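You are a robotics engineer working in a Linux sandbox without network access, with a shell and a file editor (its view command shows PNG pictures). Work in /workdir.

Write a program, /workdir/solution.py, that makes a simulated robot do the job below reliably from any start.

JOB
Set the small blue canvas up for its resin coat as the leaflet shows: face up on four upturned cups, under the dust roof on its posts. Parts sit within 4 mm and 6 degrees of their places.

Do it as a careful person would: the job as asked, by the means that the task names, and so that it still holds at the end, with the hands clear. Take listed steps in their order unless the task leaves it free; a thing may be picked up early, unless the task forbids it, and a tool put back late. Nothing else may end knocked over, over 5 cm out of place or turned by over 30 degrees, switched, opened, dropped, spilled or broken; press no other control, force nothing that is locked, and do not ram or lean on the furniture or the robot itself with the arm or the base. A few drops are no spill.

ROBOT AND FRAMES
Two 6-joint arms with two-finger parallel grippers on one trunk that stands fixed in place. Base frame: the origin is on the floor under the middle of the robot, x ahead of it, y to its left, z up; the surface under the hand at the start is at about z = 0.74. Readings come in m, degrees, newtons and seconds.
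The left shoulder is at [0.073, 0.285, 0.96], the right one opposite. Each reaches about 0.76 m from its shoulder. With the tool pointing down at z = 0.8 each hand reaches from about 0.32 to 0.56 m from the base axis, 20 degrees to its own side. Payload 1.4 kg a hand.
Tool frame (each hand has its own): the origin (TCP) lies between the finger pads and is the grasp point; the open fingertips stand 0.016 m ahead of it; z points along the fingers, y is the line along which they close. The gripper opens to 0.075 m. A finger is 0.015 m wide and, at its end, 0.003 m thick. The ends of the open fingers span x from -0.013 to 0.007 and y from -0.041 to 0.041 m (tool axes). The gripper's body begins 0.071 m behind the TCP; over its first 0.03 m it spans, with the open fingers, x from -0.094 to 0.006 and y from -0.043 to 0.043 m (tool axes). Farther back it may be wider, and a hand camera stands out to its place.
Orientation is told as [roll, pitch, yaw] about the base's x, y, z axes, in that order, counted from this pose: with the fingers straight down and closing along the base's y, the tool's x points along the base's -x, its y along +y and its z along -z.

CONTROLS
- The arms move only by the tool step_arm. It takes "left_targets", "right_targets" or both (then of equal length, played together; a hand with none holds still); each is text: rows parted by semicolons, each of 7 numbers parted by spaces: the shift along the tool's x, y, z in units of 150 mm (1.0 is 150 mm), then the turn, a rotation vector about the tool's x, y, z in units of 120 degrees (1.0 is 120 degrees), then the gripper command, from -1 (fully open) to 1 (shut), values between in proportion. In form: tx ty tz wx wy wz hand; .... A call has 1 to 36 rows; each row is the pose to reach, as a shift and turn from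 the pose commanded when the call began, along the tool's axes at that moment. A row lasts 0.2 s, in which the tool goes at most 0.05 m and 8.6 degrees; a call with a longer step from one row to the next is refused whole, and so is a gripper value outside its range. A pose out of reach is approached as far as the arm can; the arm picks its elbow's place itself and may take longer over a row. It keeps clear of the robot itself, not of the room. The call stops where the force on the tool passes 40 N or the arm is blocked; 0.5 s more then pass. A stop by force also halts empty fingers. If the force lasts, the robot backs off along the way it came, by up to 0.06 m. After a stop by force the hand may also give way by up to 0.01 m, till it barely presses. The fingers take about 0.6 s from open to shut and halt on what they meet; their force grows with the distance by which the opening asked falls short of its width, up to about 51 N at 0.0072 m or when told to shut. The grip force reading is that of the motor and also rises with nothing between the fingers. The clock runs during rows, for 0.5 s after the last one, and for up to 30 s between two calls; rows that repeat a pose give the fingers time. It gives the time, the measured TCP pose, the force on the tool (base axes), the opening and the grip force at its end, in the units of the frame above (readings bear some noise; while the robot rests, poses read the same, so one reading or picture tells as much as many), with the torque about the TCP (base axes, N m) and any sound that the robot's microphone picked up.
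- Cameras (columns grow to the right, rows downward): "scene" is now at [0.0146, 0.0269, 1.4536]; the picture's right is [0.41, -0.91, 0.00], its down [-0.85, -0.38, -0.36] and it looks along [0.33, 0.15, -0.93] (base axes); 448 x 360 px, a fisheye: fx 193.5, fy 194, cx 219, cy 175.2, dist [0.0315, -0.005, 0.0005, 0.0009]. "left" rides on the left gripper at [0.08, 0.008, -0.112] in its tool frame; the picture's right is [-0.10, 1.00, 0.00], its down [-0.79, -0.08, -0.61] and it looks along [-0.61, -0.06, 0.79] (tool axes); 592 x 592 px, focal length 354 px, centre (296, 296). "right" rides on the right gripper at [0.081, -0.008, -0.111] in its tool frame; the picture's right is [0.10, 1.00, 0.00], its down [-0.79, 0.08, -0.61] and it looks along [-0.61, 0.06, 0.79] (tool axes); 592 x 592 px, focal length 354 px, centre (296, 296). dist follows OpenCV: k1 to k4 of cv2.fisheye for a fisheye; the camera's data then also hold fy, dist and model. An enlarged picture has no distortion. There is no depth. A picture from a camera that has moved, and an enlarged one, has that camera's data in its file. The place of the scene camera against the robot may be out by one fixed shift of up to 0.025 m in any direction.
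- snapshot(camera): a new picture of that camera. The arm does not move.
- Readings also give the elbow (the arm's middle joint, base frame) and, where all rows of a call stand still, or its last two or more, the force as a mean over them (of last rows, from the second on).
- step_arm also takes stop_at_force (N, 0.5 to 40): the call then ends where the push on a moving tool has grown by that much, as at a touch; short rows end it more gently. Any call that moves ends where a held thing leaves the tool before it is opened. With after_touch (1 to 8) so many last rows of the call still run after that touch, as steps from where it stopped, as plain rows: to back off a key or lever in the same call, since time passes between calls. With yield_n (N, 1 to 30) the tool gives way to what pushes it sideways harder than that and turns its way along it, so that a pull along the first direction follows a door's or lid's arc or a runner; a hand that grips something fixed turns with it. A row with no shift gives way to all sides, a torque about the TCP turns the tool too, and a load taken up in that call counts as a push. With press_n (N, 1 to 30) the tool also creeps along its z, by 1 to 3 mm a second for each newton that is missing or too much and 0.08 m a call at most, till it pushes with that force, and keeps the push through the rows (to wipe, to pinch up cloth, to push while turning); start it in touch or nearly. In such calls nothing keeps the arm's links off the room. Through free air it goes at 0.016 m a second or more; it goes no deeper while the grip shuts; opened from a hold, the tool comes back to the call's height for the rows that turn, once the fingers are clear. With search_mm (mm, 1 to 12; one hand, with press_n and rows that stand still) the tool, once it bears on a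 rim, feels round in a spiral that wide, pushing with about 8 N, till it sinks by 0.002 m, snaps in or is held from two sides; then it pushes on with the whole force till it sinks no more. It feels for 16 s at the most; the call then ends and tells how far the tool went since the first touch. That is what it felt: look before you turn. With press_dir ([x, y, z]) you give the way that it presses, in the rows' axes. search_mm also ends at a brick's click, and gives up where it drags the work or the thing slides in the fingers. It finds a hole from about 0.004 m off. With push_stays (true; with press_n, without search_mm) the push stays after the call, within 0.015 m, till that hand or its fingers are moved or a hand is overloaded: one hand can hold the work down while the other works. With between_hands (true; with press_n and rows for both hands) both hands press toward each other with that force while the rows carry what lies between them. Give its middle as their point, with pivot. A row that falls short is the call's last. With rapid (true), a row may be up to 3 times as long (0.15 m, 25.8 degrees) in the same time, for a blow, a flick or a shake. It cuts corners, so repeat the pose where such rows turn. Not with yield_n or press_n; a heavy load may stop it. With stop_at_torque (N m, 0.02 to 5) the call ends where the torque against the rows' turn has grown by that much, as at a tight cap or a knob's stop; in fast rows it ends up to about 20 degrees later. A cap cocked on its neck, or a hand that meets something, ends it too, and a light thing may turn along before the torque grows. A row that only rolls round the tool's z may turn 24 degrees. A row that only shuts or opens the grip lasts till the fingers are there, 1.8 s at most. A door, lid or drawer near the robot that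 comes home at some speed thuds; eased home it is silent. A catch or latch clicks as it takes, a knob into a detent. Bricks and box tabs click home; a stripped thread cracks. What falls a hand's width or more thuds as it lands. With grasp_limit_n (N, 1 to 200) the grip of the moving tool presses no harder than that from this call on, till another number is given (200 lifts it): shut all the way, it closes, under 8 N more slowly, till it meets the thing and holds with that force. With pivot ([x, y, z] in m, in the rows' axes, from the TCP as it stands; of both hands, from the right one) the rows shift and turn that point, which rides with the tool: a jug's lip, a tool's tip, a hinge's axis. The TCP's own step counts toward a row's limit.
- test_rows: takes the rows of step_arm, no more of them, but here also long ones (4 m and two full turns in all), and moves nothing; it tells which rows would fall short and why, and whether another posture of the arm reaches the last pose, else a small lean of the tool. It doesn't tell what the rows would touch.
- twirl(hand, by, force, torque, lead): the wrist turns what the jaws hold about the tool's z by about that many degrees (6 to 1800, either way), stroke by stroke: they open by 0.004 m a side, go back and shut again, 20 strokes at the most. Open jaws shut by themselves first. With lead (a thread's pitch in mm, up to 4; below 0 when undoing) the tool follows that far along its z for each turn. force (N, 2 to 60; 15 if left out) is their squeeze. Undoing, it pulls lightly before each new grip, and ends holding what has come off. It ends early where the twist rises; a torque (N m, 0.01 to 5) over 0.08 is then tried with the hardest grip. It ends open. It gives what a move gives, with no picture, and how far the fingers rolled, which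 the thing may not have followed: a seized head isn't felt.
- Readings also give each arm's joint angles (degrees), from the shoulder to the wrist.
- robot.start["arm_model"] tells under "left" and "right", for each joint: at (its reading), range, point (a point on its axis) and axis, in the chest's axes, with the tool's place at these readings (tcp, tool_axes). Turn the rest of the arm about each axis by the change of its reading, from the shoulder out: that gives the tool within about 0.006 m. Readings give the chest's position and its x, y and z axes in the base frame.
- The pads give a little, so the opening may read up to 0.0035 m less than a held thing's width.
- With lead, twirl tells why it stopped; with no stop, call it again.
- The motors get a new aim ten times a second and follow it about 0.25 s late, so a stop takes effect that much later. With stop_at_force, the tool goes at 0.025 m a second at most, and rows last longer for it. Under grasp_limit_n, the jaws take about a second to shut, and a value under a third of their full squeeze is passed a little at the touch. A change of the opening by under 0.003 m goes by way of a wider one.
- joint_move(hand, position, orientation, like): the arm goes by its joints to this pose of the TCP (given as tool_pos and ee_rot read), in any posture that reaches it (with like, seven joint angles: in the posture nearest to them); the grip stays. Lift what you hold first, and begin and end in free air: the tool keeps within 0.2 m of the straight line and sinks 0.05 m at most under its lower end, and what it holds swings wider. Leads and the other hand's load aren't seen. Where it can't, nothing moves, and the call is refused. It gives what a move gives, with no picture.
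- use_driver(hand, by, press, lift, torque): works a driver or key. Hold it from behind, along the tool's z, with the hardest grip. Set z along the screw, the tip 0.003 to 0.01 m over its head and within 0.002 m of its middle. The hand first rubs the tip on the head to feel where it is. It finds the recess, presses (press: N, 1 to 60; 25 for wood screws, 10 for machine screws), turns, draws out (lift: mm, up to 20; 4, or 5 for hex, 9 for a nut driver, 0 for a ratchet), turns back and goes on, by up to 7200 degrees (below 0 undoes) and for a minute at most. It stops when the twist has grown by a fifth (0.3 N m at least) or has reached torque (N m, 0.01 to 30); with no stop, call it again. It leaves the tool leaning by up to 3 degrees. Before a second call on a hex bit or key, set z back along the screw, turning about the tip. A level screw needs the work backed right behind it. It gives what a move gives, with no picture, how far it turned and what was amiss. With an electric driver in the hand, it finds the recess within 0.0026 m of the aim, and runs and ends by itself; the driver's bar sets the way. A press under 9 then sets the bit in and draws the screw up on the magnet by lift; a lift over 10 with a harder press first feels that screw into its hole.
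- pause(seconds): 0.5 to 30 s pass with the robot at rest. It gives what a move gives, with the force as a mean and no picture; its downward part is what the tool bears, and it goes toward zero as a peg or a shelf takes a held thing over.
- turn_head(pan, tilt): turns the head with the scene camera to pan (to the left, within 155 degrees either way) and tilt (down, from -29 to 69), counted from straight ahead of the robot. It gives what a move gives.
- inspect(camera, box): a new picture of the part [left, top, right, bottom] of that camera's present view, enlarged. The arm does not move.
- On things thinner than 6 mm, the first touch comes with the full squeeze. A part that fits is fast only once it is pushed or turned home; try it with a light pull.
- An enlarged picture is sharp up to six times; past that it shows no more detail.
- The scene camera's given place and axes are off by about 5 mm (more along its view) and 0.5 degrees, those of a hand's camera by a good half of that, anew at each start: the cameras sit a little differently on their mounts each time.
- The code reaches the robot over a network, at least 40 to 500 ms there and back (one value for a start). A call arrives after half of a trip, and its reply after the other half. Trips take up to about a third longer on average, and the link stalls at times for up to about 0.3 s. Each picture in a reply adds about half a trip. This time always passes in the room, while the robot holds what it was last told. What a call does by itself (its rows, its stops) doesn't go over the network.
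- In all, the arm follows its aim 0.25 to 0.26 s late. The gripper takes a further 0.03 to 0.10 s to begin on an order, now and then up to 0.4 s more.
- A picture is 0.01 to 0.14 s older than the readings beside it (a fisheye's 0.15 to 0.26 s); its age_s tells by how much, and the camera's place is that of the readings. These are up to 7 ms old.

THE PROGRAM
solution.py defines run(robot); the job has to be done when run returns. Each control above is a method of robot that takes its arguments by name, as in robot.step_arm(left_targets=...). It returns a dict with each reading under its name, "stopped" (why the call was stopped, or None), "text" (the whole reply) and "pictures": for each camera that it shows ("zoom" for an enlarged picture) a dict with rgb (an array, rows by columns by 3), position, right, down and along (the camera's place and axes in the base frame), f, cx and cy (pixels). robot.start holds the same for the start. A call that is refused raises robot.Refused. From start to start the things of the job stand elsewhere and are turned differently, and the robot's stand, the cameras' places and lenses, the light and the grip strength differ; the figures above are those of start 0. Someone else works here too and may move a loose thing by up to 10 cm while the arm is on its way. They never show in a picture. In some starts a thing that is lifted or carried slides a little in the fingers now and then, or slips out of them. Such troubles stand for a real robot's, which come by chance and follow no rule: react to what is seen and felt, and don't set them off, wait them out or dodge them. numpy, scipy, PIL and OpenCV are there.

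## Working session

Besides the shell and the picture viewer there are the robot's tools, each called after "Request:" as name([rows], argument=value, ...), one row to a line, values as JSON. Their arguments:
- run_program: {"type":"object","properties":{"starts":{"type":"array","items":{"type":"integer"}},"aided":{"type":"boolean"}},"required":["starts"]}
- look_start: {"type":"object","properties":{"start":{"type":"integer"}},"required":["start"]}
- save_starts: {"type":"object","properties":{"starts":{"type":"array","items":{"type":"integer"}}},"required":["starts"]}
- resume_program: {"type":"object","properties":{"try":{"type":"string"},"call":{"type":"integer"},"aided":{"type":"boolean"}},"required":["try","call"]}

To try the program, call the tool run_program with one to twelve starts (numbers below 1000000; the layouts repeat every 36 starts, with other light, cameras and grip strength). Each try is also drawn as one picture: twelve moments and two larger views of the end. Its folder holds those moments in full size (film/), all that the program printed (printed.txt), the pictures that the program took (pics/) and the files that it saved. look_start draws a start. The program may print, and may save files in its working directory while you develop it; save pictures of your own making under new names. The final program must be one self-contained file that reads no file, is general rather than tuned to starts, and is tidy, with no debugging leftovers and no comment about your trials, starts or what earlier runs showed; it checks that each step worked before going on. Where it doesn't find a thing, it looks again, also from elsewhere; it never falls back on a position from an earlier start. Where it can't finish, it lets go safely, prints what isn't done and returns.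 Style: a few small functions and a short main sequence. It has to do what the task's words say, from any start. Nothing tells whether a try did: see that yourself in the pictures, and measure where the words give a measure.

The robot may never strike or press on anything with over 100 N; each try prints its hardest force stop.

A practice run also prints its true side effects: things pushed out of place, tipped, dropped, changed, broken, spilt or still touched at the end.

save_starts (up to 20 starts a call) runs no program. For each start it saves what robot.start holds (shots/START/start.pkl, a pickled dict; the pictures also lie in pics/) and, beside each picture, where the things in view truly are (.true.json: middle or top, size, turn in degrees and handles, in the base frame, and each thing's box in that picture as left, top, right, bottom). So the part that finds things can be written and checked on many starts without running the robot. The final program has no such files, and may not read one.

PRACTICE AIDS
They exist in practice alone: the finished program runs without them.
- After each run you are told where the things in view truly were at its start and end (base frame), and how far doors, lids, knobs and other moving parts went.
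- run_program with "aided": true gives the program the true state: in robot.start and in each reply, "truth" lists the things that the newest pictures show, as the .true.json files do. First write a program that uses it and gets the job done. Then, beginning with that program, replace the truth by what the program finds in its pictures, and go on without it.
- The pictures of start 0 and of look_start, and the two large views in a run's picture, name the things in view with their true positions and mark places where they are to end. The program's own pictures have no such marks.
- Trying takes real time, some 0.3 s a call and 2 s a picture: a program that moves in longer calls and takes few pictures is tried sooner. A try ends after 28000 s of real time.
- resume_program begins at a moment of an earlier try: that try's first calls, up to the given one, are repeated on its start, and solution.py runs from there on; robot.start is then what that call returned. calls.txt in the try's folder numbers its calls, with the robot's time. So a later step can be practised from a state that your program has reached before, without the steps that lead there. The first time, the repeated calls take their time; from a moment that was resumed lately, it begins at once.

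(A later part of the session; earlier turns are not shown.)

```bash
cd /workdir && cat src/10_geom.py src/20_vision.py src/30_shapes.py
```

```text
import itertools

import cv2
import numpy as np
from numpy.linalg import inv, norm
from scipy import ndimage
from scipy.optimize import least_squares
from scipy.spatial.transform import Rotation


class Trouble(Exception):
    """A step did not work as meant."""


# ---------------------------------------------------------------- poses (4 x 4; m, degrees)


def pose(place=(0, 0, 0), axes=np.eye(3)):
    out = np.eye(4)
    out[:3, :3], out[:3, 3] = axes, place
    return out


def shift(x=0, y=0, z=0):
    return pose((x, y, z))


def turn(axis, degrees):
    i, j = {"x": (1, 2), "y": (2, 0), "z": (0, 1)}[axis]
    c, s = np.cos(np.radians(degrees)), np.sin(np.radians(degrees))
    out = np.tile(np.eye(4), np.shape(degrees) + (1, 1))
    out[..., i, i], out[..., i, j], out[..., j, i], out[..., j, j] = c, -s, s, c
    return out


def from_vector(v):
    """The pose of a shift and a rotation vector, six numbers in all."""
    return pose(v[:3], Rotation.from_rotvec(v[3:], degrees=True).as_matrix())


def to_vector(at):
    return np.r_[at[:3, 3], Rotation.from_matrix(at[:3, :3]).as_rotvec(degrees=True)]


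def apply(at, points):
    """Points moved by a pose, or a list of points moved by each of many poses."""
    place = at[:3, 3] if at.ndim == 2 else at[..., None, :3, 3]
    return np.asarray(points) @ np.swapaxes(at[..., :3, :3], -1, -2) + place


def yaw(at):
    return np.degrees(np.arctan2(at[1, 0] - at[0, 1], at[0, 0] + at[1, 1]))


def lean(at):
    return np.degrees(np.arccos(np.clip(at[2, 2], -1, 1)))


def wrap(degrees, period=360):
    return (degrees + period / 2) % period - period / 2


def apart(a, b):
    return norm(a[:2, 3] - b[:2, 3])


def about(frame, spread):
    """A spread of shifts and turns along the axes of a frame, as a spread of the origin's pose."""
    axes = frame[:3, :3]
    return np.block([[axes, np.radians(np.cross(frame[:3, 3], axes.T).T)], [0 * axes, axes]]) * spread

# ---------------------------------------------------------------- fitting outlines to pictures
# An edge point is a row of: place, tangent, outward direction, and the change of
# (brightness, warmth, greenness) on crossing it outward; no change given means any change.


class View:
    """A pinhole picture, its camera's pose and the pixels that the robot does not cover."""

    def __init__(self, picture, at):
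        self.rgb, self.at, self.f = picture["rgb"], at, picture["f"]
        self.centre = np.array([picture["cx"], picture["cy"]]) - .5
        r, g, b = cv2.split(np.log(cv2.GaussianBlur(self.rgb.astype(np.float32), (0, 0), .9) + 12))
        self.tone = cv2.merge([(r + g + b) / 3, r - b, g - r])
        self.free = np.zeros(r.shape, np.uint8)
        self.free[3:-3, 3:-3] = 1

    def pixels(self, points):
        local = apply(inv(self.at), points)
        return self.centre + self.f * local[..., :2] / np.maximum(local[..., 2:], .005)

    def cover(self, points):
        hull = cv2.convexHull(self.pixels(points).astype(np.int32))
        cv2.fillConvexPoly(self.free, hull, 0)


def sample(image, pixels):
    return cv2.remap(image, np.float32(pixels), None, cv2.INTER_LINEAR, borderMode=cv2.BORDER_REPLICATE)


def crossings(view, edges, at, reach):
    """Edge strength along each visible point's normal, and the point's motion with the pose."""
    points, axes = apply(at, edges[:, :3]), at[:3, :3]
    seen = sample(view.free, view.pixels(points)[None])[0] > 0 if len(points) else []
    if np.sum(seen) < 8:
        return np.zeros((0, 2 * reach + 1)), np.zeros((0, 6))
    edges, points = edges[seen], points[seen]
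    pixels = view.pixels(points)
    rates = np.stack([view.pixels(points + 1e-5 * axis) - pixels for axis in axes.T], 1) / 1e-5
    normal = np.einsum("na,nap->np", edges[:, 3:6], rates)[:, ::-1] * [1, -1]
    pull = np.einsum("nap,np->na", rates, normal)
    scale = (np.sign(np.sum(pull * edges[:, 6:9], 1)) / (norm(normal, axis=1) + 1e-9))[:, None]
    normal, pull = normal * scale, pull * scale
    line = sample(view.tone, pixels[:, None] + normal[:, None] * np.arange(-reach - 2, reach + 3)[:, None])
    change, expected = line[:, 4:] - line[:, :-4], edges[:, 9:]
    size = np.sum(expected ** 2, 1)[:, None]
    strength = np.where(size > 0, np.einsum("nkc,nc->nk", change, expected) / (size + 1e-9),
                        norm(change, axis=2) / .15)
    return strength, np.c_[pull, np.radians(np.cross(edges[:, :3], pull))]


def search(view, edges, at, spread):
    """The move within spread (a 6 x n root of a covariance) that lays most points on edges."""
    _, rates = crossings(view, edges, at, 1)
    mean, cov = np.zeros(spread.shape[1]), np.eye(spread.shape[1]) * 1.5
    if not len(rates):
        return mean
    rates = rates @ spread
    reach = int(np.clip(3.5 * np.median(norm(rates, axis=1)), 8, 160))
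    strength = np.clip(crossings(view, edges, at, reach)[0], 0, 1)
    draws = np.random.default_rng(0).standard_normal((3000, len(mean)))
    for _ in range(9):
        moves = mean + draws @ np.linalg.cholesky(cov).T
        offsets = moves @ rates.T
        width = max(1., .3 * np.median(offsets.std(0)))
        soft = ndimage.gaussian_filter1d(ndimage.maximum_filter1d(strength, int(2 * width) | 1), width / 2)
        soft[:, [0, -1]] = 0
        index = np.clip(np.rint(offsets).astype(int) + reach, 0, 2 * reach)
        score = soft[np.arange(len(rates)), index].mean(1) - .004 * np.sum(moves ** 2, 1)
        best = moves[np.argsort(-score)[:60]]
        mean, cov = best.mean(0), np.atleast_2d(np.cov(best.T)) + .1 * cov
    return best[0]


def nearest_edges(strength, reach):
    """Per point: the offset of the likeliest edge in pixels, and its strength up to 1."""
    left, mid, right = strength[:, :-2], strength[:, 1:-1], strength[:, 2:]
    offset = np.arange(1 - reach, reach) + (right - left) / np.maximum(2 * (2 * mid - left - right), 1e-6)
    peak = np.where((mid >= left) & (mid >= right) & (mid > .25), np.minimum(mid, 1), 0)
    best = np.arange(len(mid)), np.argmax(peak * np.exp(-(offset / reach) ** 2 * 2), 1)
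    return np.where(peak[best] > 0, offset[best], reach), peak[best]


class Fit:
    """A shape fitted to views: its pose, that pose's spread, the share of its edges found."""

    def __init__(self, views, shape, guess, spread, coarse=True):
        spread = np.diag(spread) if np.ndim(spread) == 1 else spread
        move = np.zeros(spread.shape[1])
        if coarse:
            move = search(views[0], shape((inv(guess) @ views[0].at)[:3, 3]), guess, spread)
        for reach in (9, 6, 4, 3, 3):
            at = guess @ from_vector(spread @ move)
            found = [crossings(view, shape((inv(at) @ view.at)[:3, 3]), at, reach) for view in views]
            offset, weight = nearest_edges(np.vstack([f[0] for f in found]), reach)
            rates = np.vstack([f[1] for f in found]) @ spread
            wanted = offset + rates @ move
            for _ in range(4):
                trust = weight / (1 + ((wanted - rates @ move) / (reach / 3)) ** 2) ** 2
                information = rates.T * trust @ rates + np.eye(len(move))
                move = np.linalg.solve(information, rates.T @ (trust * wanted))
        self.at = guess @ from_vector(spread @ move)
        self.spread = spread @ inv(np.linalg.cholesky(information)).T
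        self.count = np.sum((weight > 0) & (abs(wanted - rates @ move) < 1.5))
        self.share = self.count / max(len(weight), 20)
        self.hidden = len(weight) < 20


def edge_maps(view, change, warmth, blur):
    """For 16 directions: where an edge of that kind, with that warmth inside it, is near."""
    maps = []
    for angle in np.arange(16) * np.pi / 8:
        outer, inner = (cv2.warpAffine(view.tone, np.array([[1, 0, -d * np.cos(angle)], [0, 1, -d * np.sin(angle)]]),
                                       view.free.shape[::-1], borderMode=cv2.BORDER_REPLICATE) for d in (1.5, -1.5))
        step = outer - inner
        strength = step @ change / (change @ change) if any(change) else norm(step, axis=2) / .15
        maps.append(strength * (warmth[0] < inner[..., 1]) * (inner[..., 1] < warmth[1]) * view.free)
    maps = np.float32(np.clip(maps, 0, 1) * (maps > .9 * np.max(maps, 0)))
    return np.array([cv2.blur(cv2.dilate(m, np.ones((blur, blur))), (3, 3)) for m in maps])


def candidates(view, shape, warmth, places, turns, count):
    """The likeliest poses of a shape among a grid of places and a list of turns."""
    maps, best, best_turn = {}, np.zeros(places.shape[:2]), np.zeros(places.shape[:2], int)
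    for (k, turned), strip in itertools.product(enumerate(turns), np.array_split(range(len(places)), 4)):
        edges = shape(apply(inv(turned), view.at[:3, 3] - places[strip].mean((0, 1))))
        edges = edges[np.linspace(0, len(edges) - 1, 56).astype(int)]
        points = places[strip][:, :, None] + apply(turned, edges[:, :3])
        pixels = view.pixels(points)
        along, out = (view.pixels(points + .001 * edges[:, i:i + 3] @ turned[:3, :3].T) - pixels for i in (3, 6))
        flip = np.sign(along[..., 1] * out[..., 0] - along[..., 0] * out[..., 1])
        sector = np.rint(np.arctan2(-along[..., 0] * flip, along[..., 1] * flip) * 8 / np.pi).astype(int) % 16
        u, v = np.moveaxis(np.clip(pixels + .5, 0, np.array(view.free.shape[::-1]) - 1).astype(int), -1, 0)
        score = 0
        for i, change in enumerate(edges[:, 9:]):
            if tuple(change) not in maps:
                maps[tuple(change)] = edge_maps(view, change, warmth, 7)
            score = score + maps[tuple(change)][sector[..., i], v[..., i], u[..., i]]
        best_turn[strip] = np.where(score > best[strip], k, best_turn[strip])
        best[strip] = np.maximum(score, best[strip])
    poses = []
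    for _ in range(count):
        i, j = np.unravel_index(best.argmax(), best.shape)
        poses.append(pose(places[i, j]) @ turns[best_turn[i, j]])
        best[norm(places - places[i, j], axis=2) < .03] = 0
    return poses


# ---------------------------------------------------------------- the parts' shapes
# A part's frame lies in the middle of its foot, z upward.

WARMER, COLDER, BRIGHTER, DARKER, REDDER, ANY = np.array(
    [[0, .25, 0], [0, -.2, 0], [.2, 0, 0], [-.1, 0, 0], [0, 0, -.3], [0, 0, 0]])


def ring(radius, z, change, half=(0, 0), centre=(0, 0), gap=.004):
    """Edge points of a level circle or, with half sides, of a rounded rectangle."""
    count = int(np.clip(1.6 * radius / gap, 0 if any(half) else 6, 12))
    rows = []
    for k, (sx, sy) in enumerate([(1, 1), (-1, 1), (-1, -1), (1, -1)]):
        corner, following = np.multiply(half, (sx, sy)), np.multiply(half, (-sy, sx))
        steps = int(norm(following - corner) / gap + .1)
        rows += [[*corner, k + (i + .5) / count] for i in range(count)]
        rows += [[*(corner + (following - corner) * (i + .5) / steps), k + 1] for i in range(steps)]
    x, y, quarter = np.array(rows).T
    c, s, o = np.cos(quarter * np.pi / 2), np.sin(quarter * np.pi / 2), np.zeros(len(x))
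    return np.c_[centre[0] + x + radius * c, centre[1] + y + radius * s, o + z,
                 -s, c, o, c, s, o, np.tile(change, (len(x), 1))]


def outline(eye, profile, change, sides=0, ends=(True, True), **where):
    """Silhouette, seen from eye, of the convex solid through rings that are given as (radius, z)."""
    widest = max(profile)[0]
    base = ring(widest, 0, change, **where)
    rings = [base[:, :3] + base[:, 6:9] * (radius - widest) + [0, 0, z] for radius, z in profile]
    facing = [np.sum(np.cross(base[:, 3:6], upper - lower) * (eye - lower), 1) > 0
              for lower, upper in zip(rings, rings[1:])]
    facing = [eye[2] < profile[0][1]] + facing + [eye[2] > profile[-1][1]]
    parts = [np.c_[points, base[:, 3:]][below != above] for points, below, above in zip(rings, facing, facing[1:])]
    parts = parts[not ends[0]:len(parts) - (not ends[1])]
    if sides:
        low, high = max(zip(profile, profile[1:]), key=lambda pair: pair[1][1] - pair[0][1])
        middle = np.r_[where.get("centre", (0, 0)), low[1]]
        slope, away = (high[0] - low[0]) / (high[1] - low[1]), eye - middle
        cosine = (low[0] + slope * away[2]) / (norm(away[:2]) + 1e-9)
        for sign in (1, -1) if abs(cosine) < 1 else ():
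            angle = np.arctan2(away[1], away[0]) + sign * np.arccos(cosine)
            out = np.array([np.cos(angle), np.sin(angle), 0])
            up = out * slope + [0, 0, 1]
            parts.append([np.r_[middle + out * low[0] + up * (high[1] - low[1]) * (i + .5) / sides,
                                up, out, change] for i in range(sides)])
    return np.vstack(parts)


CORNERS = np.array([(1, 1), (-1, 1), (-1, -1), (1, -1)])
PADS, SOCKETS = CORNERS * .05, CORNERS * (.105, .085)
SLOTS = [(0, y) for y in (-.066, -.022, .022, .066)]
TABLE, FLOOR, SOCKET_TOP, BLOCK_TOP = .74, .004, .026, .035
CUP_HEIGHT, CANVAS_HALF, CANVAS_THICK, POST_LENGTH, SKIRT = .045, .075, .018, .12, .019
LEAFLET_FACE = shift(y=-.094) @ turn("x", 62)
FINGER = np.array([[7.3, 1.9, 13.2], [7.1, 6.6, -12.6], [6.9, 23, -51.2],
                   [-5.1, .3, 16.5], [-18.4, .3, 1.8], [-28.2, .3, -14]]) / 1000


def tray_edges(eye):
    return np.vstack([outline(eye, [(.012, 0), (.012, .014)], WARMER, half=(.113, .093))]
                     + [ring(.0061, SOCKET_TOP, BRIGHTER, centre=c) for c in SOCKETS]
                     + [ring(.0116, SOCKET_TOP, DARKER, centre=c) for c in SOCKETS]
                     + [ring(.0202, .0076, DARKER, centre=c) for c in PADS])


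def cup_edges(eye):
    return outline(eye, [(.0255, 0), (.0189, CUP_HEIGHT)], WARMER, sides=6, gap=.003)


def canvas_edges(eye):
    return np.vstack([outline(eye, [(.002, .0005), (.002, .0175)], change, half=(.073, .073), gap=gap)
                      for change, gap in [(WARMER, .004), (ANY, .006)]])


def post_edges(eye):
    return outline(eye, [(.0043, 0), (.006, .0026), (.006, .1174), (.0043, .12)], ANY, sides=24, gap=.001)


def holder_edges(eye):
    return ring(.001, .026, ANY, half=(.021, .085))


def full_holder_edges(eye):
    return np.vstack([holder_edges(eye)] + [
        outline(eye, [(.0059, .026), (.0059, .122)], ANY, sides=16, ends=(False, True), centre=c) for c in SLOTS])


def knob_edges(eye):
    return np.vstack([outline(eye, [(.0142, .04), (.0142, .051)], REDDER, sides=3, ends=(False, True), gap=.002),
                      outline(eye, [(.0135, .022), (.0135, .03)], REDDER, ends=(True, False))])


def roof_edges(eye):
    return np.vstack([outline(eye, [(.0063, 0), (.0063, .0215)], WARMER, half=(.113, .093)), knob_edges(eye)])


def leaflet_edges(_):
    edges = ring(.001, 0, DARKER * 1.5, half=(.209, .147), centre=(0, .148), gap=.008)
    axes = LEAFLET_FACE[:3, :3].T
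    return np.c_[apply(LEAFLET_FACE, edges[:, :3]), edges[:, 3:6] @ axes, edges[:, 6:9] @ axes, edges[:, 9:]]


def finger_edges(width):
    rows = []
    for side in (1, -1):
        p = (FINGER + [0, width / 2, 0]) * [1, side, 1]
        rows += [np.r_[p[0] - [0, side * .001, 0], 0, 1, 0, 1, 0, 1, .3, 0, 0]] * 3
        rows += [np.r_[p[i] + (p[i + 1] - p[i]) * t, p[i + 1] - p[i], 0, side * out, 0, .3, 0, 0]
                 for i, out in [(0, 1), (1, 1), (3, -1), (4, -1)] for t in np.linspace(.08, .92, 12)]
    return np.array(rows)


def solid(half_x, half_y, low, high, rounding=0, at=np.eye(4)):
    """An upright box with rounded corners: its middle's pose, half sizes and corner radius."""
    return at @ shift(z=(low + high) / 2), np.array([half_x, half_y, (high - low) / 2]), rounding


def rod(radius, low, high, centre=(0, 0)):
    return solid(radius, radius, low, high, radius, shift(*centre))


def distance(points, solids):
    """Each point's distance from the nearest solid, negative inside."""
    flat, least = np.reshape(points, (-1, 3)), 1.
    for at, half, rounding in solids:
        x, y, z = (abs(apply(inv(at), flat)) - half + [rounding, rounding, 0]).T
        side = np.hypot(np.maximum(x, 0), np.maximum(y, 0)) + np.minimum(np.maximum(x, y), 0) - rounding
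        least = np.minimum(least, np.hypot(np.maximum(side, 0), np.maximum(z, 0))
                           + np.minimum(np.maximum(side, z), 0))
    return np.broadcast_to(least, len(flat)).reshape(np.shape(points)[:-1])


# name: edges, solids, turn that leaves it looking the same, range of its colour's warmth
KINDS = {
    "tray": (tray_edges, [solid(.125, .105, 0, .014, .012)] + [rod(.012, 0, SOCKET_TOP, c) for c in SOCKETS],
             180, (-.3, .6)),
    "cup": (cup_edges, [rod(.0255, 0, .015), rod(.0235, .015, .03), rod(.021, .03, CUP_HEIGHT)], 0, (-2, -.1)),
    "canvas": (canvas_edges, [solid(CANVAS_HALF, CANVAS_HALF, 0, CANVAS_THICK)], 90, (-3, .5)),
    "block": (None, [solid(.05, .05, 0, BLOCK_TOP)], 90, None),
    "holder": (holder_edges, [solid(.022, .086, 0, .026)], 180, (.35, 1.2)),
    "post": (post_edges, [rod(.006, 0, POST_LENGTH)], 0, (.5, 1.3)),
    "roof": (roof_edges, [solid(.119, .099, 0, .022), rod(.014, .022, .052)], 180, (-.3, .65)),
    "leaflet": (leaflet_edges, [solid(.21, .149, -.06, 0, at=LEAFLET_FACE @ shift(y=.149)),
                                solid(.2, .085, 0, .03)], 360, (-.3, .6)),
}


class Part:
    """A thing on the table, with its pose as last seen."""

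    def __init__(self, name, at=None):
        self.name, self.at = name, at
        self.place = None  # where it belongs, in the tray's frame
        self.touched = self.lost = False
        self.tries = 0
        self.edges, self.body, self.period, self.warmth = KINDS[name]

    def solids(self, at=None):
        return [((self.at if at is None else at) @ own, half, rounding) for own, half, rounding in self.body]

    def corners(self, at=None):
        signs = np.array(list(itertools.product((1, -1), repeat=3)))
        return np.vstack([apply(own, signs * half) for own, half, _ in self.solids(at)])

    def shell(self):
        """Points spread over its body, in its own frame."""
        points = []
        for own, half, rounding in self.body:
            grid = np.array(list(itertools.product(*[np.linspace(-h, h, int(h / .012) + 2) for h in half])))
            if rounding == half[0]:
                grid[:, :2] /= np.maximum(norm(grid[:, :2], axis=1, keepdims=True) / rounding, 1)
            points.append(apply(own, grid[(grid[:, 2] < half[2]) | (half[2] > .02)]))
        return np.vstack(points)

    def unhidden(self, at, others):
        """Its shape at that pose, less the edge points that other parts hide."""
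        solids = [s for other in others if other is not self for s in other.solids()]

        def shape(eye):
            edges = self.edges(eye)
            rays = eye - edges[:, :3]
            steps = np.arange(.004, .2, .004)[:, None, None] * rays / norm(rays, axis=1)[:, None]
            return edges[distance(apply(at, edges[:, :3] + steps), solids).min(0) > .001]
        return shape
```

```bash
cd /workdir && cat src/40_kin.py src/50_arm.py
```

```text
# ---------------------------------------------------------------- the arms' geometry

SIDES = {"left": 1, "right": -1}
DOWN = turn("y", 180)
LIMITS = np.array([[-140, -84, 24, -84, -80, -114], [140, 114, 171, 84, 80, 114]])
FULL_OPEN = .075
PINCH = shift(-.003, 0, .008)  # the middle of the pads' ends, in the tool's frame
# Balls (x, y, z, radius in mm) that stand for one shut finger and for the rest of the hand.
FINGER_BALLS = np.array([[-1, 1, 9, 7], [-9, 2, -8, 12], [-4, 8, -33, 12], [-27, 5, -32, 12], [-7, 14, -60, 15],
                         [-35, 12, -60, 15], [-62, 5, -62, 12], [-88, 2, -66, 10]]) / 1000
HAND_BALLS = np.array([[x, y, -85, 16] for x in (-10, -44, -80) for y in (-30, 0, 30)]
                      + [[-44, 0, z, 33] for z in (-115, -145, -170)]
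                      + [[-85, 0, -112, 18], [87, 0, -121, 24], [52, 0, -120, 12], [20, 0, -120, 12]]) / 1000
# Convex pieces (mm) that cover half of the shut hand in its own camera's picture.
HAND_MASK = [[(9, -1, 15), (9, 4, 15), (-5, -1, 18), (-19, -1, 3), (-29, -1, -14), (9, 9, -13), (9, -1, -13)],
             [(9, 9, -12), (9, -1, -12), (-29, -1, -12), (-55, -1, -60), (9, -1, -70), (9, 26, -50), (9, 32, -70)],
             [(8, -45, -63), (8, 32, -63), (-20, 45, -100), (-20, 30, -140), (-20, -45, -140)]]


def links(side, q):
    """Poses of the shoulder, elbow, two wrist links and tool for (many sets of) joint angles."""
    q = np.moveaxis(q, -1, 0)
    shoulder = shift(.06, .3 * SIDES[side], .96) @ turn("z", q[0]) @ shift(.02) @ turn("y", q[1])
    elbow = shoulder @ shift(z=.264) @ turn("y", q[2] - 90)
    upper_wrist = elbow @ shift(.245, 0, .06) @ turn("y", q[3] - 90)
    wrist = upper_wrist @ shift(z=-.074) @ turn("x", q[4])
    return shoulder, elbow, upper_wrist, wrist, wrist @ turn("z", q[5]) @ shift(-.044, 0, -.1663) @ DOWN


def joint_angles(side, tool):
    """Joint angles for (many) tool poses; beyond reach the elbow's falls under its limit."""
    x, y, z = np.moveaxis((tool @ [.044, 0, .1663, -1])[..., :3] * -1 - [.06, .3 * SIDES[side], .96], -1, 0)
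    swing = np.arctan2(y, x)
    m = turn("z", -np.degrees(swing)) @ tool @ DOWN
    pitch = np.arctan2(m[..., 0, 2], m[..., 2, 2])
    out, up = np.hypot(x, y) - .02 + .074 * np.sin(pitch), z + .074 * np.cos(pitch)
    span, a, b = np.hypot(out, up), .264, np.hypot(.245, .06)
    lift = np.arctan2(out, up) - np.arccos(np.clip((a * a + span ** 2 - b * b) / (2 * a * span), -1, 1))
    bend = (np.arccos(np.clip((span ** 2 - a * a - b * b) / (2 * a * b), -1, 1)) + np.arctan2(.06, .245)
            - 5 * np.maximum(span - a - b, 0))
    return np.degrees(np.stack([swing, lift, bend, pitch + np.pi - lift - bend,
                                -np.arcsin(np.clip(m[..., 1, 2], -1, 1)),
                                np.arctan2(m[..., 1, 0], m[..., 1, 1])], -1))


def arm_balls(frames, opening):
    """Centres and radii of the balls that stand for an arm."""
    shoulder, elbow, upper_wrist, _, tool = frames
    finger = FINGER_BALLS + [0, opening / 2, 0, 0]
    sets = [(tool, np.vstack([finger, finger * [1, -1, 1, 1], HAND_BALLS])),
            (upper_wrist, np.array([[0, 0, 0, .042], [.065, 0, -.074, .036], [.05, 0, -.03, .03]])),
            (elbow, np.array([[0, 0, 0, .05]] + [[x, 0, .06, .035] for x in (.06, .11, .16, .2)])),
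            (shoulder, np.array([[0, 0, z, .036] for z in (.1, .15, .2)]))]
    return (np.concatenate([apply(at, balls[:, :3]) for at, balls in sets], -2),
            np.concatenate([balls[:, 3] for _, balls in sets]))


def line(start, end, count):
    """That many poses on the straight way from start to end, the end included."""
    move = to_vector(inv(start) @ end)
    return np.array([start @ from_vector(move * (i + 1) / count) for i in range(count)])


# ---------------------------------------------------------------- moving an arm

# A fading shake of the joints' aims, about as wide as their friction, lets them settle.
SHAKE = np.array([.7, 1.8, -1.8, 1.3, .95, .95])
ROOM = [solid(1, 1.5, 0, TABLE, at=shift(1.1)), solid(.155, .42, .86, .895), rod(.06, 0, 1.6)]


def camera_pose(picture):
    u, _, v = np.linalg.svd(np.array([picture["right"], picture["down"], picture["along"]]).T)
    return pose(picture["position"], u @ v)


class Arm:
    """One arm. Its poses are true ones, in the frame in which the head camera maps the table."""

    def __init__(self, bench, side):
        self.bench, self.side = bench, side
        self.error = np.zeros(9)  # the joints' offsets and the shoulder's shift
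        self.local = pose()  # what the last look adds to these errors, near where it was taken
        self.aim = self.joints()  # the joint angles last ordered
        self.aim_sure = self.calibrated = False
        self.opening = FULL_OPEN
        self.held = None  # the part in the fingers
        self.taken = self.hold = None  # its pose in the tool's frame, as picked up and as last seen
        picture = bench.now["pictures"][side]
        mount = inv(self.reading()) @ camera_pose(picture)
        fingers = Fit([View(picture, mount)], lambda _: finger_edges(self.width()), pose(), [.004] * 3 + [.05] * 3)
        self.mount = inv(fingers.at) @ mount if fingers.share > .5 else mount
        self.rest = np.array([75 * SIDES[side], -2, 100, 74, 0, 0])

    def reading(self):
        axes = Rotation.from_euler("xyz", self.bench.now[self.side + "_ee_rot"], degrees=True).as_matrix()
        return pose(self.bench.now[self.side + "_tool_pos"], axes) @ DOWN

    def width(self):
        return self.bench.now[self.side + "_grip_width"]

    def joints(self):
        return joint_angles(self.side, self.reading())

    def frames(self, q):
        base = self.local @ pose(self.error[6:])
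        return [base @ at for at in links(self.side, q + self.error[:6])]

    def tool(self):
        return self.frames(self.joints())[-1]

    def aimed(self):
        return self.frames(self.aim)[-1]

    def lead(self):
        """The shift by which the aim is ahead of the tool."""
        return shift(*(self.aimed() - self.tool())[:3, 3])

    def solve(self, tool):
        return joint_angles(self.side, inv(self.local @ pose(self.error[6:])) @ tool) - self.error[:6]

    def learn(self, sightings):
        """Fits the arm's errors to pairs of joint readings and true tool poses."""
        def misfit(error):
            gaps = [to_vector(inv(true) @ pose(error[6:]) @ links(self.side, q + error[:6])[-1])
                    / ([.0017] * 3 + [.3] * 3) for q, true in sightings]
            return np.concatenate(gaps + [error / [.5, .7, .7, 3, 2.5, 5, .02, .02, .005]])
        self.error = least_squares(misfit, self.error, x_scale=[1] * 6 + [.005] * 3, loss="soft_l1", f_scale=2).x

    def slack(self, q):
        """Degrees left to the nearest joint limit."""
        true = q + self.error[:6] - np.clip(self.error[:6], -3, 3)
        return np.minimum(np.minimum(q, true) - LIMITS[0], LIMITS[1] - np.maximum(q, true)).min(-1)

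    def clearance(self, q, solids, opening):
        centres, radii = arm_balls(self.frames(q), opening)
        return (distance(centres, solids) - radii).min(-1)

    def obstacles(self, *but):
        other = self.bench.arms["left" if self.side == "right" else "right"]
        centres, radii = arm_balls(other.frames(other.joints()), FULL_OPEN)
        low, high = (centres - radii[:, None]).min(0), (centres + radii[:, None]).max(0)
        return (ROOM + [(pose((low + high) / 2), (high - low) / 2, 0)]
                + [s for part in self.bench.parts if part not in (self.held, *but) for s in part.solids()])

    def strain(self, tools, opening, part, margin=1):
        """How awkward each tool pose is: near a joint's limit, near an obstacle, the wrist bent."""
        q = self.solve(tools)
        tight = np.maximum(0, 1 - self.slack(q) / (14 * margin))
        near = np.maximum(0, 1 - self.clearance(q, self.obstacles(part), opening) / (.012 * margin))
        straight = np.maximum(0, 80 - q[..., 2]) / 20
        return 10 * tight ** 2 + 10 * near ** 2 + straight ** 2 + (q[..., 4] / 70) ** 2 + (q[..., 5] / 110) ** 2

    def play(self, path, openings=None, **options):
        """Sends a list of joint angles as rows of tool poses."""
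        openings = np.broadcast_to(self.opening if openings is None else openings, len(path))
        for first in range(0, len(path), 36):
            back = inv(links(self.side, self.aim)[-1])
            chunk = slice(first, first + 36)
            rows = [np.r_[to_vector(back @ at) / ([.15] * 3 + [120] * 3), np.clip(1 - 2 * gap / FULL_OPEN, -1, 1)]
                    for at, gap in zip(links(self.side, np.array(path[chunk]))[-1], openings[chunk])]
            text = "; ".join(" ".join(f"{value:.6f}" for value in row) for row in rows)
            reply = self.bench.call("step_arm", **{self.side + "_targets": text}, **options)
            self.aim, self.opening = path[chunk][-1], openings[chunk][-1]
            if self.held:
                self.held.at = self.tool() @ self.hold
            if reply["stopped"]:
                self.aim, self.aim_sure = self.joints(), False
                raise Trouble(f"the {self.side} arm stopped: {reply['stopped']}")

    def jump(self, q):
        """Goes by the robot's own joint move, after which the aim is known exactly."""
        at = links(self.side, q)[-1]
        angles = Rotation.from_matrix((at @ DOWN)[:3, :3]).as_euler("xyz", degrees=True)
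        reply = self.bench.call("joint_move", hand=self.side, position=at[:3, 3].tolist(),
                                orientation=angles.tolist())
        self.aim_sure = not reply["stopped"]
        self.aim = q if self.aim_sure else self.joints()

    def glide(self, target, pace=.008, settle=14, opening=None):
        """Moves the tool straight to a pose, or through poses, by pace a row, and lets it settle."""
        poses = target
        if np.ndim(target) == 2:
            start = self.aimed()
            move = to_vector(inv(start) @ target)
            poses = line(start, target, int(max(norm(move[:3]) / pace, norm(move[3:]) / 3)) + 1)
        path = self.solve(poses)
        if self.slack(path[-1]) < -3.5:
            raise Trouble(f"the {self.side} arm cannot reach there")
        fade = np.r_[np.full(len(path), .8), np.linspace(1, 0, settle)] * bool(settle)
        path = np.vstack([path] + [path[-1]] * settle)
        if opening is not None:
            opening = np.pad(np.broadcast_to(opening, len(poses)), (0, settle), "edge")
        self.play(path + np.outer(fade * (-1) ** np.arange(len(path)), SHAKE), opening)

    def step(self, way, pace=.003, settle=16):
        self.glide(shift(*way) @ self.aimed(), pace, settle)

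    def route(self, goal):
        """A bowed way in joint space that keeps the arm and its load clear of everything."""
        t = np.linspace(0, 1, 25)[:, None]
        straight, bows = self.aim + (goal - self.aim) * t, np.sin(np.pi * t * [1, 2, 3])
        solids, rng = self.obstacles(), np.random.default_rng(0)
        if self.held:
            load = apply(self.hold, self.held.shell())

        def costs(paths):
            frames = self.frames(paths)
            centres, radii = arm_balls(frames, self.width())
            room = (distance(centres, solids) - radii).min(-1)
            tipping = 0
            if self.held:
                room = np.minimum(room, distance(apply(frames[-1], load), solids).min(-1))
                tipping = (1 - (frames[-1] @ self.hold)[..., 2, 2]).mean(-1)
            way = np.pad(np.cumsum(norm(np.diff(frames[-1][..., :3, 3], axis=-2), axis=-1), -1), ((0, 0), (1, 0)))
            wanted = np.minimum(.03, np.minimum(room[:, :1] + .4 * way, room[:, -1:] + .4 * (way[:, -1:] - way)))
            short = np.maximum(wanted - room, 0)
            over = np.maximum(min(0, self.slack(straight).min()) - self.slack(paths), 0)
            return (way[:, -1] + norm(np.diff(paths, axis=-2), axis=-1).sum(-1) / 400 + 3 * tipping
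                    + 30 * short.max(-1) + 60 * short.mean(-1) + .2 * over.max(-1)), short.max(-1)

        best, spread = np.zeros((3, 6)), np.outer([1, .5, .35], [6, 16, 16, 16, 6, 6])
        for attempt in range(30):
            tries = np.concatenate([[best], best + rng.standard_normal((50, 3, 6)) * spread * rng.random((50, 1, 1))])
            cost, short = costs(straight + bows @ tries)
            best, spread = tries[cost.argmin()], spread * .93
            if attempt >= 5 and short[cost.argmin()] < .004:
                break
        if short[cost.argmin()] > .022:
            raise Trouble(f"the {self.side} arm finds no clear way")
        return straight + bows @ best

    def travel(self, goal, opening=None):
        """Goes through free air to a tool pose or to joint angles, starting and ending gently."""
        self.local = pose()
        if not self.aim_sure:
            self.jump(self.joints())
        path = self.route(self.solve(goal) if goal.ndim == 2 else goal)
        tools = links(self.side, path)[-1]
        moves = np.array([to_vector(step) for step in inv(tools[:-1]) @ tools[1:]])
        effort = np.r_[0, np.cumsum(np.max([norm(moves[:, :3], axis=1) / .04, norm(moves[:, 3:], axis=1) / 7.5,
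                                            abs(np.diff(path, axis=0)).max(1) / 10], 0) + 1e-6)]
        count = int(effort[-1]) + 4
        speed = np.minimum(np.minimum(np.arange(count), np.arange(count)[::-1]) + 1, 4)
        marks = np.cumsum(speed) / speed.sum() * effort[-1]
        self.play(np.array([np.interp(marks, effort, joint) for joint in path.T]).T, opening)

    def park(self):
        if abs(self.aim - self.rest).max() > 3:
            self.travel(self.rest)

    def grip(self, opening, force=200, rows=4):
        self.play([self.aim] * rows, opening, grasp_limit_n=force)

    def look(self):
        """A picture from the hand, with the hand itself masked."""
        tool = self.tool()
        view = View(self.bench.call("snapshot", camera=self.side)["pictures"][self.side], tool @ self.mount)
        for block in HAND_MASK:
            halves = [(np.array(block) / 1000 + [0, self.width() / 2, 0]) * [1, side, 1] for side in (1, -1)]
            for points in halves if self.width() > .02 else [np.vstack(halves)]:
                view.cover(apply(tool, points))
        return view

    def register(self, part, metres=.004, degrees=.5, needed=True):
        """Looks at a mapped part and sets the hand's pose, which may be out by that much, right by it."""
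        view = self.look()
        spread = about(inv(part.at) @ view.at, [metres] * 3 + [degrees] * 3)
        fit = Fit([view], part.unhidden(part.at, self.bench.parts), part.at, spread)
        if fit.share > .5:
            self.local, spread = part.at @ inv(fit.at) @ self.local, fit.spread
        elif needed:
            raise Trouble(f"the {part.name} is not where it was")
        view.at = self.tool() @ self.mount
        return view, spread

    def calibrate(self):
        """Looks at the tray from several sides to learn how the true pose differs from the readings."""
        tray, sightings, self.error = self.bench.the("tray"), [], np.zeros(9)
        around, tilt, roll = np.random.default_rng(0).uniform([-120, -20, -25], [120, 30, 25], (600, 3)).T
        choices = self.solve(pose(tray.at[:3, 3]) @ turn("z", around) @ turn("y", -tilt) @ turn("x", roll)
                             @ DOWN @ pose(-apply(self.mount, [0, -.07, .29])))
        choices = choices[(self.slack(choices) > 15) & (self.clearance(choices, self.obstacles(), FULL_OPEN) > .07)]
        novelty = -abs(choices[:, 4:]).sum(1)
        for _ in range(4):
            q = choices[novelty.argmax()]
            novelty = np.minimum(novelty if sightings else np.inf, norm((choices - q) * [1, 1, 1, 1, 1, .5], axis=1))
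            self.travel(q)
            self.register(tray, *((.008, 2) if sightings else (.016, 4)))
            sightings.append((self.joints(), self.tool()))
            self.learn(sightings)
        self.park()
        if apart(self.bench.refit(tray).at, tray.at) > .002:
            raise Trouble("the tray has been moved")
        self.calibrated = True
```

```bash
cd /workdir && cat src/60_bench.py src/80_job.py src/dev.py
```

```text
# ---------------------------------------------------------------- the table as the head camera sees it

NEARBY, ON_TABLE, ROUGHLY = np.outer([1, 3, 8], [.002, .002, 0, 0, 0, 1])
ASKEW = [.006, .006, .002, 4, 4, 4]
GRID = np.stack(np.meshgrid(np.arange(.17, .8, .008), np.arange(-.8, .56, .008), TABLE), -1)[:, :, 0]
STANDING = {"canvas": shift(z=BLOCK_TOP), "post": shift(z=FLOOR)}
FALLEN = {"cup": [shift(-.02, 0, .0255) @ turn("y", 98)], "post": [shift(-.06, 0, .008) @ turn("y", 90)]}


class Bench:
    """The robot, its latest readings and a map of the parts."""

    def __init__(self, robot):
        self.robot, self.now, self.parts = robot, robot.start, []
        self.arms = {side: Arm(self, side) for side in SIDES}
        self.fisheye = self.head = None

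    def call(self, control, **arguments):
        try:
            reply = getattr(self.robot, control)(**arguments)
        except self.robot.Refused as refusal:
            raise Trouble(f"{control} was refused: {refusal}") from None
        if "left_tool_pos" in reply:
            self.now = reply
        return reply

    def all(self, name):
        return [part for part in self.parts if part.name == name]

    def the(self, name):
        return self.all(name)[0]

    def holder(self, part):
        return next((arm for arm in self.arms.values() if arm.held is part), None)

    def face(self, pan, tilt):
        self.call("turn_head", pan=pan, tilt=tilt)
        self.call("pause", seconds=1)
        self.fisheye = self.call("snapshot", camera="scene")["pictures"]["scene"]
        self.head = camera_pose(self.fisheye)

    def picture(self, points):
        lens, local = self.fisheye, apply(inv(self.head), points)
        radius = norm(local[:, :2], axis=1, keepdims=True)
        angle = np.arctan2(radius, local[:, 2:])
        bent = angle * (1 + sum(k * angle ** (2 * i + 2) for i, k in enumerate(lens["dist"])))
        pixels = [lens["cx"], lens["cy"]] + local[:, :2] / radius * bent * [lens["f"], lens["fy"]]
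        size = np.array(lens["rgb"].shape[1::-1])
        low, high = np.clip(pixels.min(0), 0, size), np.clip(pixels.max(0), 0, size)
        half = np.minimum(np.maximum((high - low) * .55 + 4, 33), size / 2)
        middle = np.clip((low + high) / 2, half, size - half)
        box = np.r_[middle - half, middle + half].astype(int).tolist()
        return self.call("inspect", camera="scene", box=box)["pictures"]["zoom"]

    def view(self, picture):
        view = View(picture, self.head)
        for arm in self.arms.values():
            centres, radii = arm_balls(arm.frames(arm.joints()), arm.width())
            rim = ring(1, 0, ANY, gap=.3)[:, :3] @ self.head[:3, :3].T
            for centre, radius in zip(centres, radii):
                view.cover(centre + rim * (1.15 * radius + .003))
        return view

    def look(self, points):
        """An enlarged picture of these points from the head, with the arms masked."""
        return self.view(self.picture(points))

    def overview(self):
        """The whole table with the arms out of the way, joined from enlarged pictures."""
        for arm in self.arms.values():
            arm.park()
        whole = {"rgb": np.zeros((560, 1240, 3), np.uint8), "f": 540, "cx": 620, "cy": 280}
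        for y in (-.62, .38, .05, -.28):
            tile = self.picture([(x, y + d, TABLE) for x in (.2, .8) for d in (-.2, .2)])
            scale = whole["f"] / tile["f"]
            place = [whole[c] - .5 - scale * (tile[c] - .5) for c in ("cx", "cy")]
            cv2.warpAffine(np.ascontiguousarray(tile["rgb"], np.uint8), np.c_[np.eye(2) * scale, place], (1240, 560),
                           whole["rgb"], borderMode=cv2.BORDER_TRANSPARENT)
        return self.view(whole)

    def fit(self, view, part, guess, spread=ON_TABLE, shape=None):
        """Fits a part near a guess; the spread is about its middle, along the table's axes."""
        middle = pose(part.corners(pose()).mean(0), guess[:3, :3].T)
        return Fit([view], shape or part.unhidden(guess, self.parts), guess, about(middle, spread))

    def refit(self, part, guess=None, spread=ON_TABLE):
        """Fits a part near where it is expected, in an enlarged picture."""
        guess = part.at if guess is None else guess
        room = np.vstack([part.corners(shift(*corner * spread[0]) @ guess) for corner in CORNERS])
        return self.fit(self.look(room), part, guess, spread)

    def seek(self, view, part, stance=pose(), shape=None, turns=None):
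        """The likeliest poses of a part anywhere on the table where no other of its kind is, the best first."""
        turns = turn("z", np.arange(0, part.period or 1, 6.) if turns is None else turns)
        guesses = candidates(view, shape or part.edges, part.warmth, GRID, turns @ stance, 10)
        fits = [self.fit(view, part, at, shape=shape) for at in guesses]
        taken = [s for other in self.all(part.name) if other is not part for s in other.solids()]
        return sorted((fit for fit in fits if distance(part.corners(fit.at).mean(0), taken) > .008),
                      key=lambda fit: -fit.count * fit.share)

    def add(self, name, at):
        part = Part(name, at)
        fit = self.refit(part)
        if fit.share < .5:
            raise Trouble(f"a {name} is not to be seen")
        part.at = fit.at
        self.parts.append(part)
        return part

    def survey(self):
        """Maps all parts, after setting the head camera's pose right by the tray, which lies level."""
        self.parts = []
        view, tray = self.overview(), Part("tray")
        seen = self.refit(tray, self.seek(view, tray)[0].at, [.015, .015, .015, .5, .5, 2]).at
        level = shift(*seen[:2, 3], TABLE) @ turn("z", yaw(seen))
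        self.head = view.at = level @ inv(seen) @ self.head
        self.add("tray", level)
        canvas = self.add("canvas", self.seek(view, Part("canvas"), shift(z=BLOCK_TOP))[0].at)
        self.add("roof", self.seek(view, Part("roof"))[0].at)
        holder = Part("holder", self.seek(view, Part("holder"), shape=full_holder_edges)[0].at)
        self.parts += [holder, Part("block", canvas.at @ shift(z=-BLOCK_TOP))]
        for slot in sorted(apply(holder.at, np.c_[SLOTS, [FLOOR] * 4]), key=norm):
            self.add("post", pose(slot))
        for fit in self.seek(view, Part("cup"))[:4]:
            self.add("cup", fit.at)
        leaflets = self.seek(view, Part("leaflet"), turns=np.arange(-114, -62, 4))
        self.parts.append(Part("leaflet", leaflets[0].at))

    def find(self, view, part):
        """The pose of a part near where it was, or else wherever it has been moved or has fallen."""
        for spread in (ON_TABLE, ROUGHLY):
            fit = self.refit(part, spread=spread)
            if fit.share > (.72 if part.name == "canvas" else .5):
                return fit.at
        guesses = [(fit.at, ON_TABLE) for fit in self.seek(view, part, STANDING.get(part.name, pose()))[:2]]
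        for stance in FALLEN.get(part.name, []):
            guesses += [(fit.at, ASKEW) for fit in self.seek(view, part, stance, turns=np.arange(0, 360, 8))[:2]]
        best = max((self.refit(part, *guess) for guess in guesses), key=lambda fit: fit.share - 5 / (fit.count + 1))
        return best.at if best.share > .75 else None

    def update(self):
        """Looks at every part again; what sits in the tray goes with the tray."""
        view = self.overview()
        for part in self.parts:
            if (part.place is None and part.name != "tray") or self.holder(part):
                continue
            fit = self.fit(view, part, part.at, NEARBY)
            if fit.hidden or (fit.share > .5 and apart(fit.at, part.at) < .002 and not part.touched):
                continue
            at = self.find(view, part)
            part.touched = part.lost = at is None
            if not part.lost:
                for rider in [other for other in self.parts if part.name == "tray" and self.seated(other, .03)]:
                    rider.at = at @ inv(part.at) @ rider.at
                part.at = at

    def goal(self, part):
        return self.the("tray").at @ part.place

    def seated(self, part, tolerance):
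        """Whether a part lies level at its place, to so many metres and as many degrees as millimetres."""
        if part.place is None or part.lost or self.holder(part):
            return False
        off = inv(self.goal(part)) @ part.at
        return lean(off) < 5 and max(norm(off[:3, 3]), abs(wrap(yaw(off), part.period or 1)) / 1000) < tolerance


# ---------------------------------------------------------------- the job

# The leaflet's steps: the kind of part, its places in the tray, their height, how to pick and to put it.
STEPS = [("cup", PADS, FLOOR, pick_from_above, set_down),
         ("canvas", [(0, 0)], FLOOR + CUP_HEIGHT, pick_by_edge, lay),
         ("post", SOCKETS, FLOOR, pick_from_above, plant),
         ("roof", [(0, 0)], FLOOR + POST_LENGTH - SKIRT, pick_from_above, set_down)]
TOLERANCE = {"cup": .003, "canvas": .0015, "post": .004, "roof": .002}


def plan(bench):
    """Gives each part its place, the farthest first, and lists the moves in their order."""
    def remoteness(at):
        return apart(at, links("right", np.zeros(6))[0])
    moves = []
    for name, spots, height, pick, put in STEPS:
        parts = sorted(bench.all(name), key=lambda part: remoteness(part.at), reverse=name == "cup")
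        places = sorted((shift(*spot, height) for spot in spots), key=lambda at: -remoteness(bench.the("tray").at @ at))
        for part, place in zip(parts, places):
            part.place = place
            moves.append((part, pick, put))
    return moves


def back_off(arm):
    """Gets a hand clear after a trouble, with what it still holds."""
    if abs(arm.aim - arm.rest).max() > 3:
        arm.bench.call("pause", seconds=1.5)
        if arm.held and arm.width() > .005:
            withdraw(arm, (0, 0, .035))
        else:
            release(arm, max(arm.opening, min(arm.width() + .03, FULL_OPEN)))


def move(bench, part, pick, put):
    if part.lost:
        raise Trouble(f"a {part.name} is not to be found")
    if part.name == "canvas" and bench.seated(part, .045):
        return nudge(bench, part)
    if not bench.holder(part):
        pick(bench, part)
    put(bench.holder(part), part)
    part.at = bench.goal(part)
    bench.the("tray").touched = True


def work(bench, moves):
    while True:
        todo = [entry for entry in moves if not bench.seated(entry[0], TOLERANCE[entry[0].name] + .0003 * entry[0].tries)]
        if not todo or todo[0][0].tries > 6:
            break
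        todo[0][0].tries += 1
        try:
            move(bench, *todo[0])
        except Trouble:
            for arm in bench.arms.values():
                back_off(arm)
        bench.update()


def run(robot):
    bench = Bench(robot)
    for arm in bench.arms.values():
        arm.travel(arm.rest)
    bench.face(-10, 58)
    bench.survey()
    work(bench, plan(bench))


# ======== development logging (not part of the final program)
import pickle, sys, os, time, traceback
np.set_printoptions(precision=1, suppress=True, linewidth=200)
MM = np.array([1000, 1000, 1000, 1, 1, 1])
_log = open('log.txt', 'w'); _S = dict(n=0, call=0, truth=[], bench=None)
def log(*a):
    b = _S['bench']
    print(f"[{_S['call']} {b.now['time_s'] if b else 0:.0f}s]", *a, file=_log, flush=True)
def brief(at): return f"{(at[:3,3]*1000).round(1)} yaw {yaw(at):.1f} lean {lean(at):.1f}"
def _err(part, at, t):
    b = _S['bench']; tr = [x for x in _S['truth'] if x['name'] == 'drip tray']
    if tr: _S['tray'] = tr[0]
    if not b.all('tray') or 'tray' not in _S or not t['size']: return ''
    return 1000 * (apply(at, [0, 0, t['size'][2] / 2]) - apply(b.the('tray').at, [0, 0, .013]) - t['centre'] + _S['tray']['centre'])
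_fit0 = Fit.__init__
def _fit(self, views, shape, guess, spread, *a, **k):
    _fit0(self, views, shape, guess, spread, *a, **k)
    fr = sys._getframe(1); names = []; part = None
    while fr and len(names) < 4:
        names += [fr.f_code.co_name] * (fr.f_code.co_name not in ('fit', '<genexpr>')); part = part or fr.f_locals.get('part'); fr = fr.f_back
    if 'seek' in names: return
    if names[0] == 'update' and (self.hidden or (self.share > .5 and apart(self.at, guess) < .002)): return
    _S['n'] += 1; nm = getattr(part, 'name', '')
    t = [x for x in _S['truth'] if nm and x['name'].split()[-1] == nm]
    t = min(t, key=lambda x: norm(np.array(x['centre'][:2]) - self.at[:2, 3])) if t else None
    log(f"  fit{_S['n']} {names[1]}/{names[0]} {nm} sh {self.share:.2f} n {self.count} {brief(self.at)} d {((self.at-guess)[:3,3]*1000).round(1)}",
        f"T {[round(c*1000) for c in t['centre']]} {t['yaw']} {t['tilt']} E {_err(part, self.at, t)}" if t else '')
    ims = []
    for v in views:
        e = shape((inv(self.at) @ v.at)[:3, 3])
        if not len(e): continue
        px = v.pixels(apply(self.at, e[:, :3])); ok = sample(v.free, px[None])[0] > 0
        img = np.ascontiguousarray(v.rgb, np.uint8).copy()
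        cv2.drawContours(img, cv2.findContours(v.free, cv2.RETR_LIST, cv2.CHAIN_APPROX_SIMPLE)[0], -1, (255, 255, 0), 1)
        for p in px[ok]: cv2.circle(img, (int(p[0] * 16), int(p[1] * 16)), 12, (255, 0, 0), -1, cv2.LINE_AA, 4)
        ims.append(np.pad(img, ((0, max(0, 592 - img.shape[0])), (0, 0), (0, 0)))[:592])
    if ims: cv2.imwrite(f"fit{_S['n']:03d}.jpg", np.hstack(ims)[..., ::-1], [cv2.IMWRITE_JPEG_QUALITY, 90])
    b = _S['bench']
    with open('fits.pkl', 'ab') as f:
        pickle.dump(dict(n=_S['n'], name=nm, by=names, guess=guess, spread=spread, at=self.at, share=self.share, truth=_S['truth'],
                     parts=[(p.name, p.at, p is part) for p in b.parts] if b else [],
                     views=[(cv2.imencode('.png', np.dstack([np.uint8(v.rgb), v.free]))[1], v.at, v.f, v.centre) for v in views]), f)
Fit.__init__ = _fit
_call0 = Bench.call
def _call(self, control, **k):
    _S['bench'] = self; _S['call'] += 1
    r = _call0(self, control, **k)
    if r.get('truth') and r.get('pictures'): _S['truth'] = r['truth']
    if hasattr(self, 'arms') and self.parts:
        with open('states.pkl', 'ab') as f:
            pickle.dump((_S['call'], dict(head=self.head, fisheye={**self.fisheye, 'rgb': None},
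                parts=[{k: v for k, v in vars(p).items() if k not in ('edges', 'body', 'period', 'warmth')} for p in self.parts],
                arms={s: {**{k: v for k, v in vars(a).items() if k != 'bench'}, 'held': self.parts.index(a.held) if a.held else None} for s, a in self.arms.items()})), f)
    if r.get('stopped'): log('STOPPED', control, r['stopped'])
    snd = [l for l in r['text'].splitlines() if 'sound' in l.lower() or 'heard' in l.lower()]
    if snd: log('SOUND', snd)
    return r
Bench.call = _call
def _trouble(self, *a):
    Exception.__init__(self, *a); log('TROUBLE', *a)
Trouble.__init__ = _trouble
_learn0 = Arm.learn
def _learn(self, s):
    _learn0(self, s); log('  learn', self.side, 'err', self.error * ([1] * 6 + [1000] * 3))
Arm.learn = _learn
_play0 = Arm.play
def _play(self, path, *a, **k):
    try: _play0(self, path, *a, **k)
    finally:
        n = self.bench.now; t = self.tool(); c = self.frames(self.aim)[-1]
        log(f" {sys._getframe(2).f_code.co_name}/{sys._getframe(1).f_code.co_name} {self.side[0]} n{len(path)}", t[:3, 3] * 1000, 'lag', (t - c)[:3, 3] * 1000, 'q', self.joints().round(0).astype(int),
            f"w {self.width()*1000:.1f} g {n[self.side+'_finger_force']} F", n[self.side + '_force'])
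Arm.play = _play
_move0 = move
def move(bench, part, *a):
    log('==', part.name, brief(part.at), '->', brief(bench.goal(part)))
    return _move0(bench, part, *a)
_survey0 = Bench.survey
def _survey(self):
    pickle.dump(_S['truth'], open('truth0.pkl', 'wb')); _survey0(self)
Bench.survey = _survey
def restore(robot):
    import base64
    st = pickle.loads(base64.b64decode(STATE)); b = Bench.__new__(Bench); b.robot = robot; b.now = robot.pause(seconds=.5); _S['call'] = CALL0 + 1
    b.head, b.fisheye, b.parts, b.arms = st['head'], {**st['fisheye'], 'rgb': np.zeros((360, 448, 3))}, [], {}
    for d in st['parts']:
        b.parts.append(Part(d['name'])); vars(b.parts[-1]).update(d)
    for s, d in st['arms'].items():
        a = b.arms[s] = Arm.__new__(Arm); vars(a).update(d); a.bench = b; a.held = None if d['held'] is None else b.parts[d['held']]
    _S['bench'] = b
    return b, [(p, pick, put) for name, _, _, pick, put in STEPS for p in sorted(b.all(name), key=lambda p: -apart(b.goal(p), links('right', np.zeros(6))[0]))]
```

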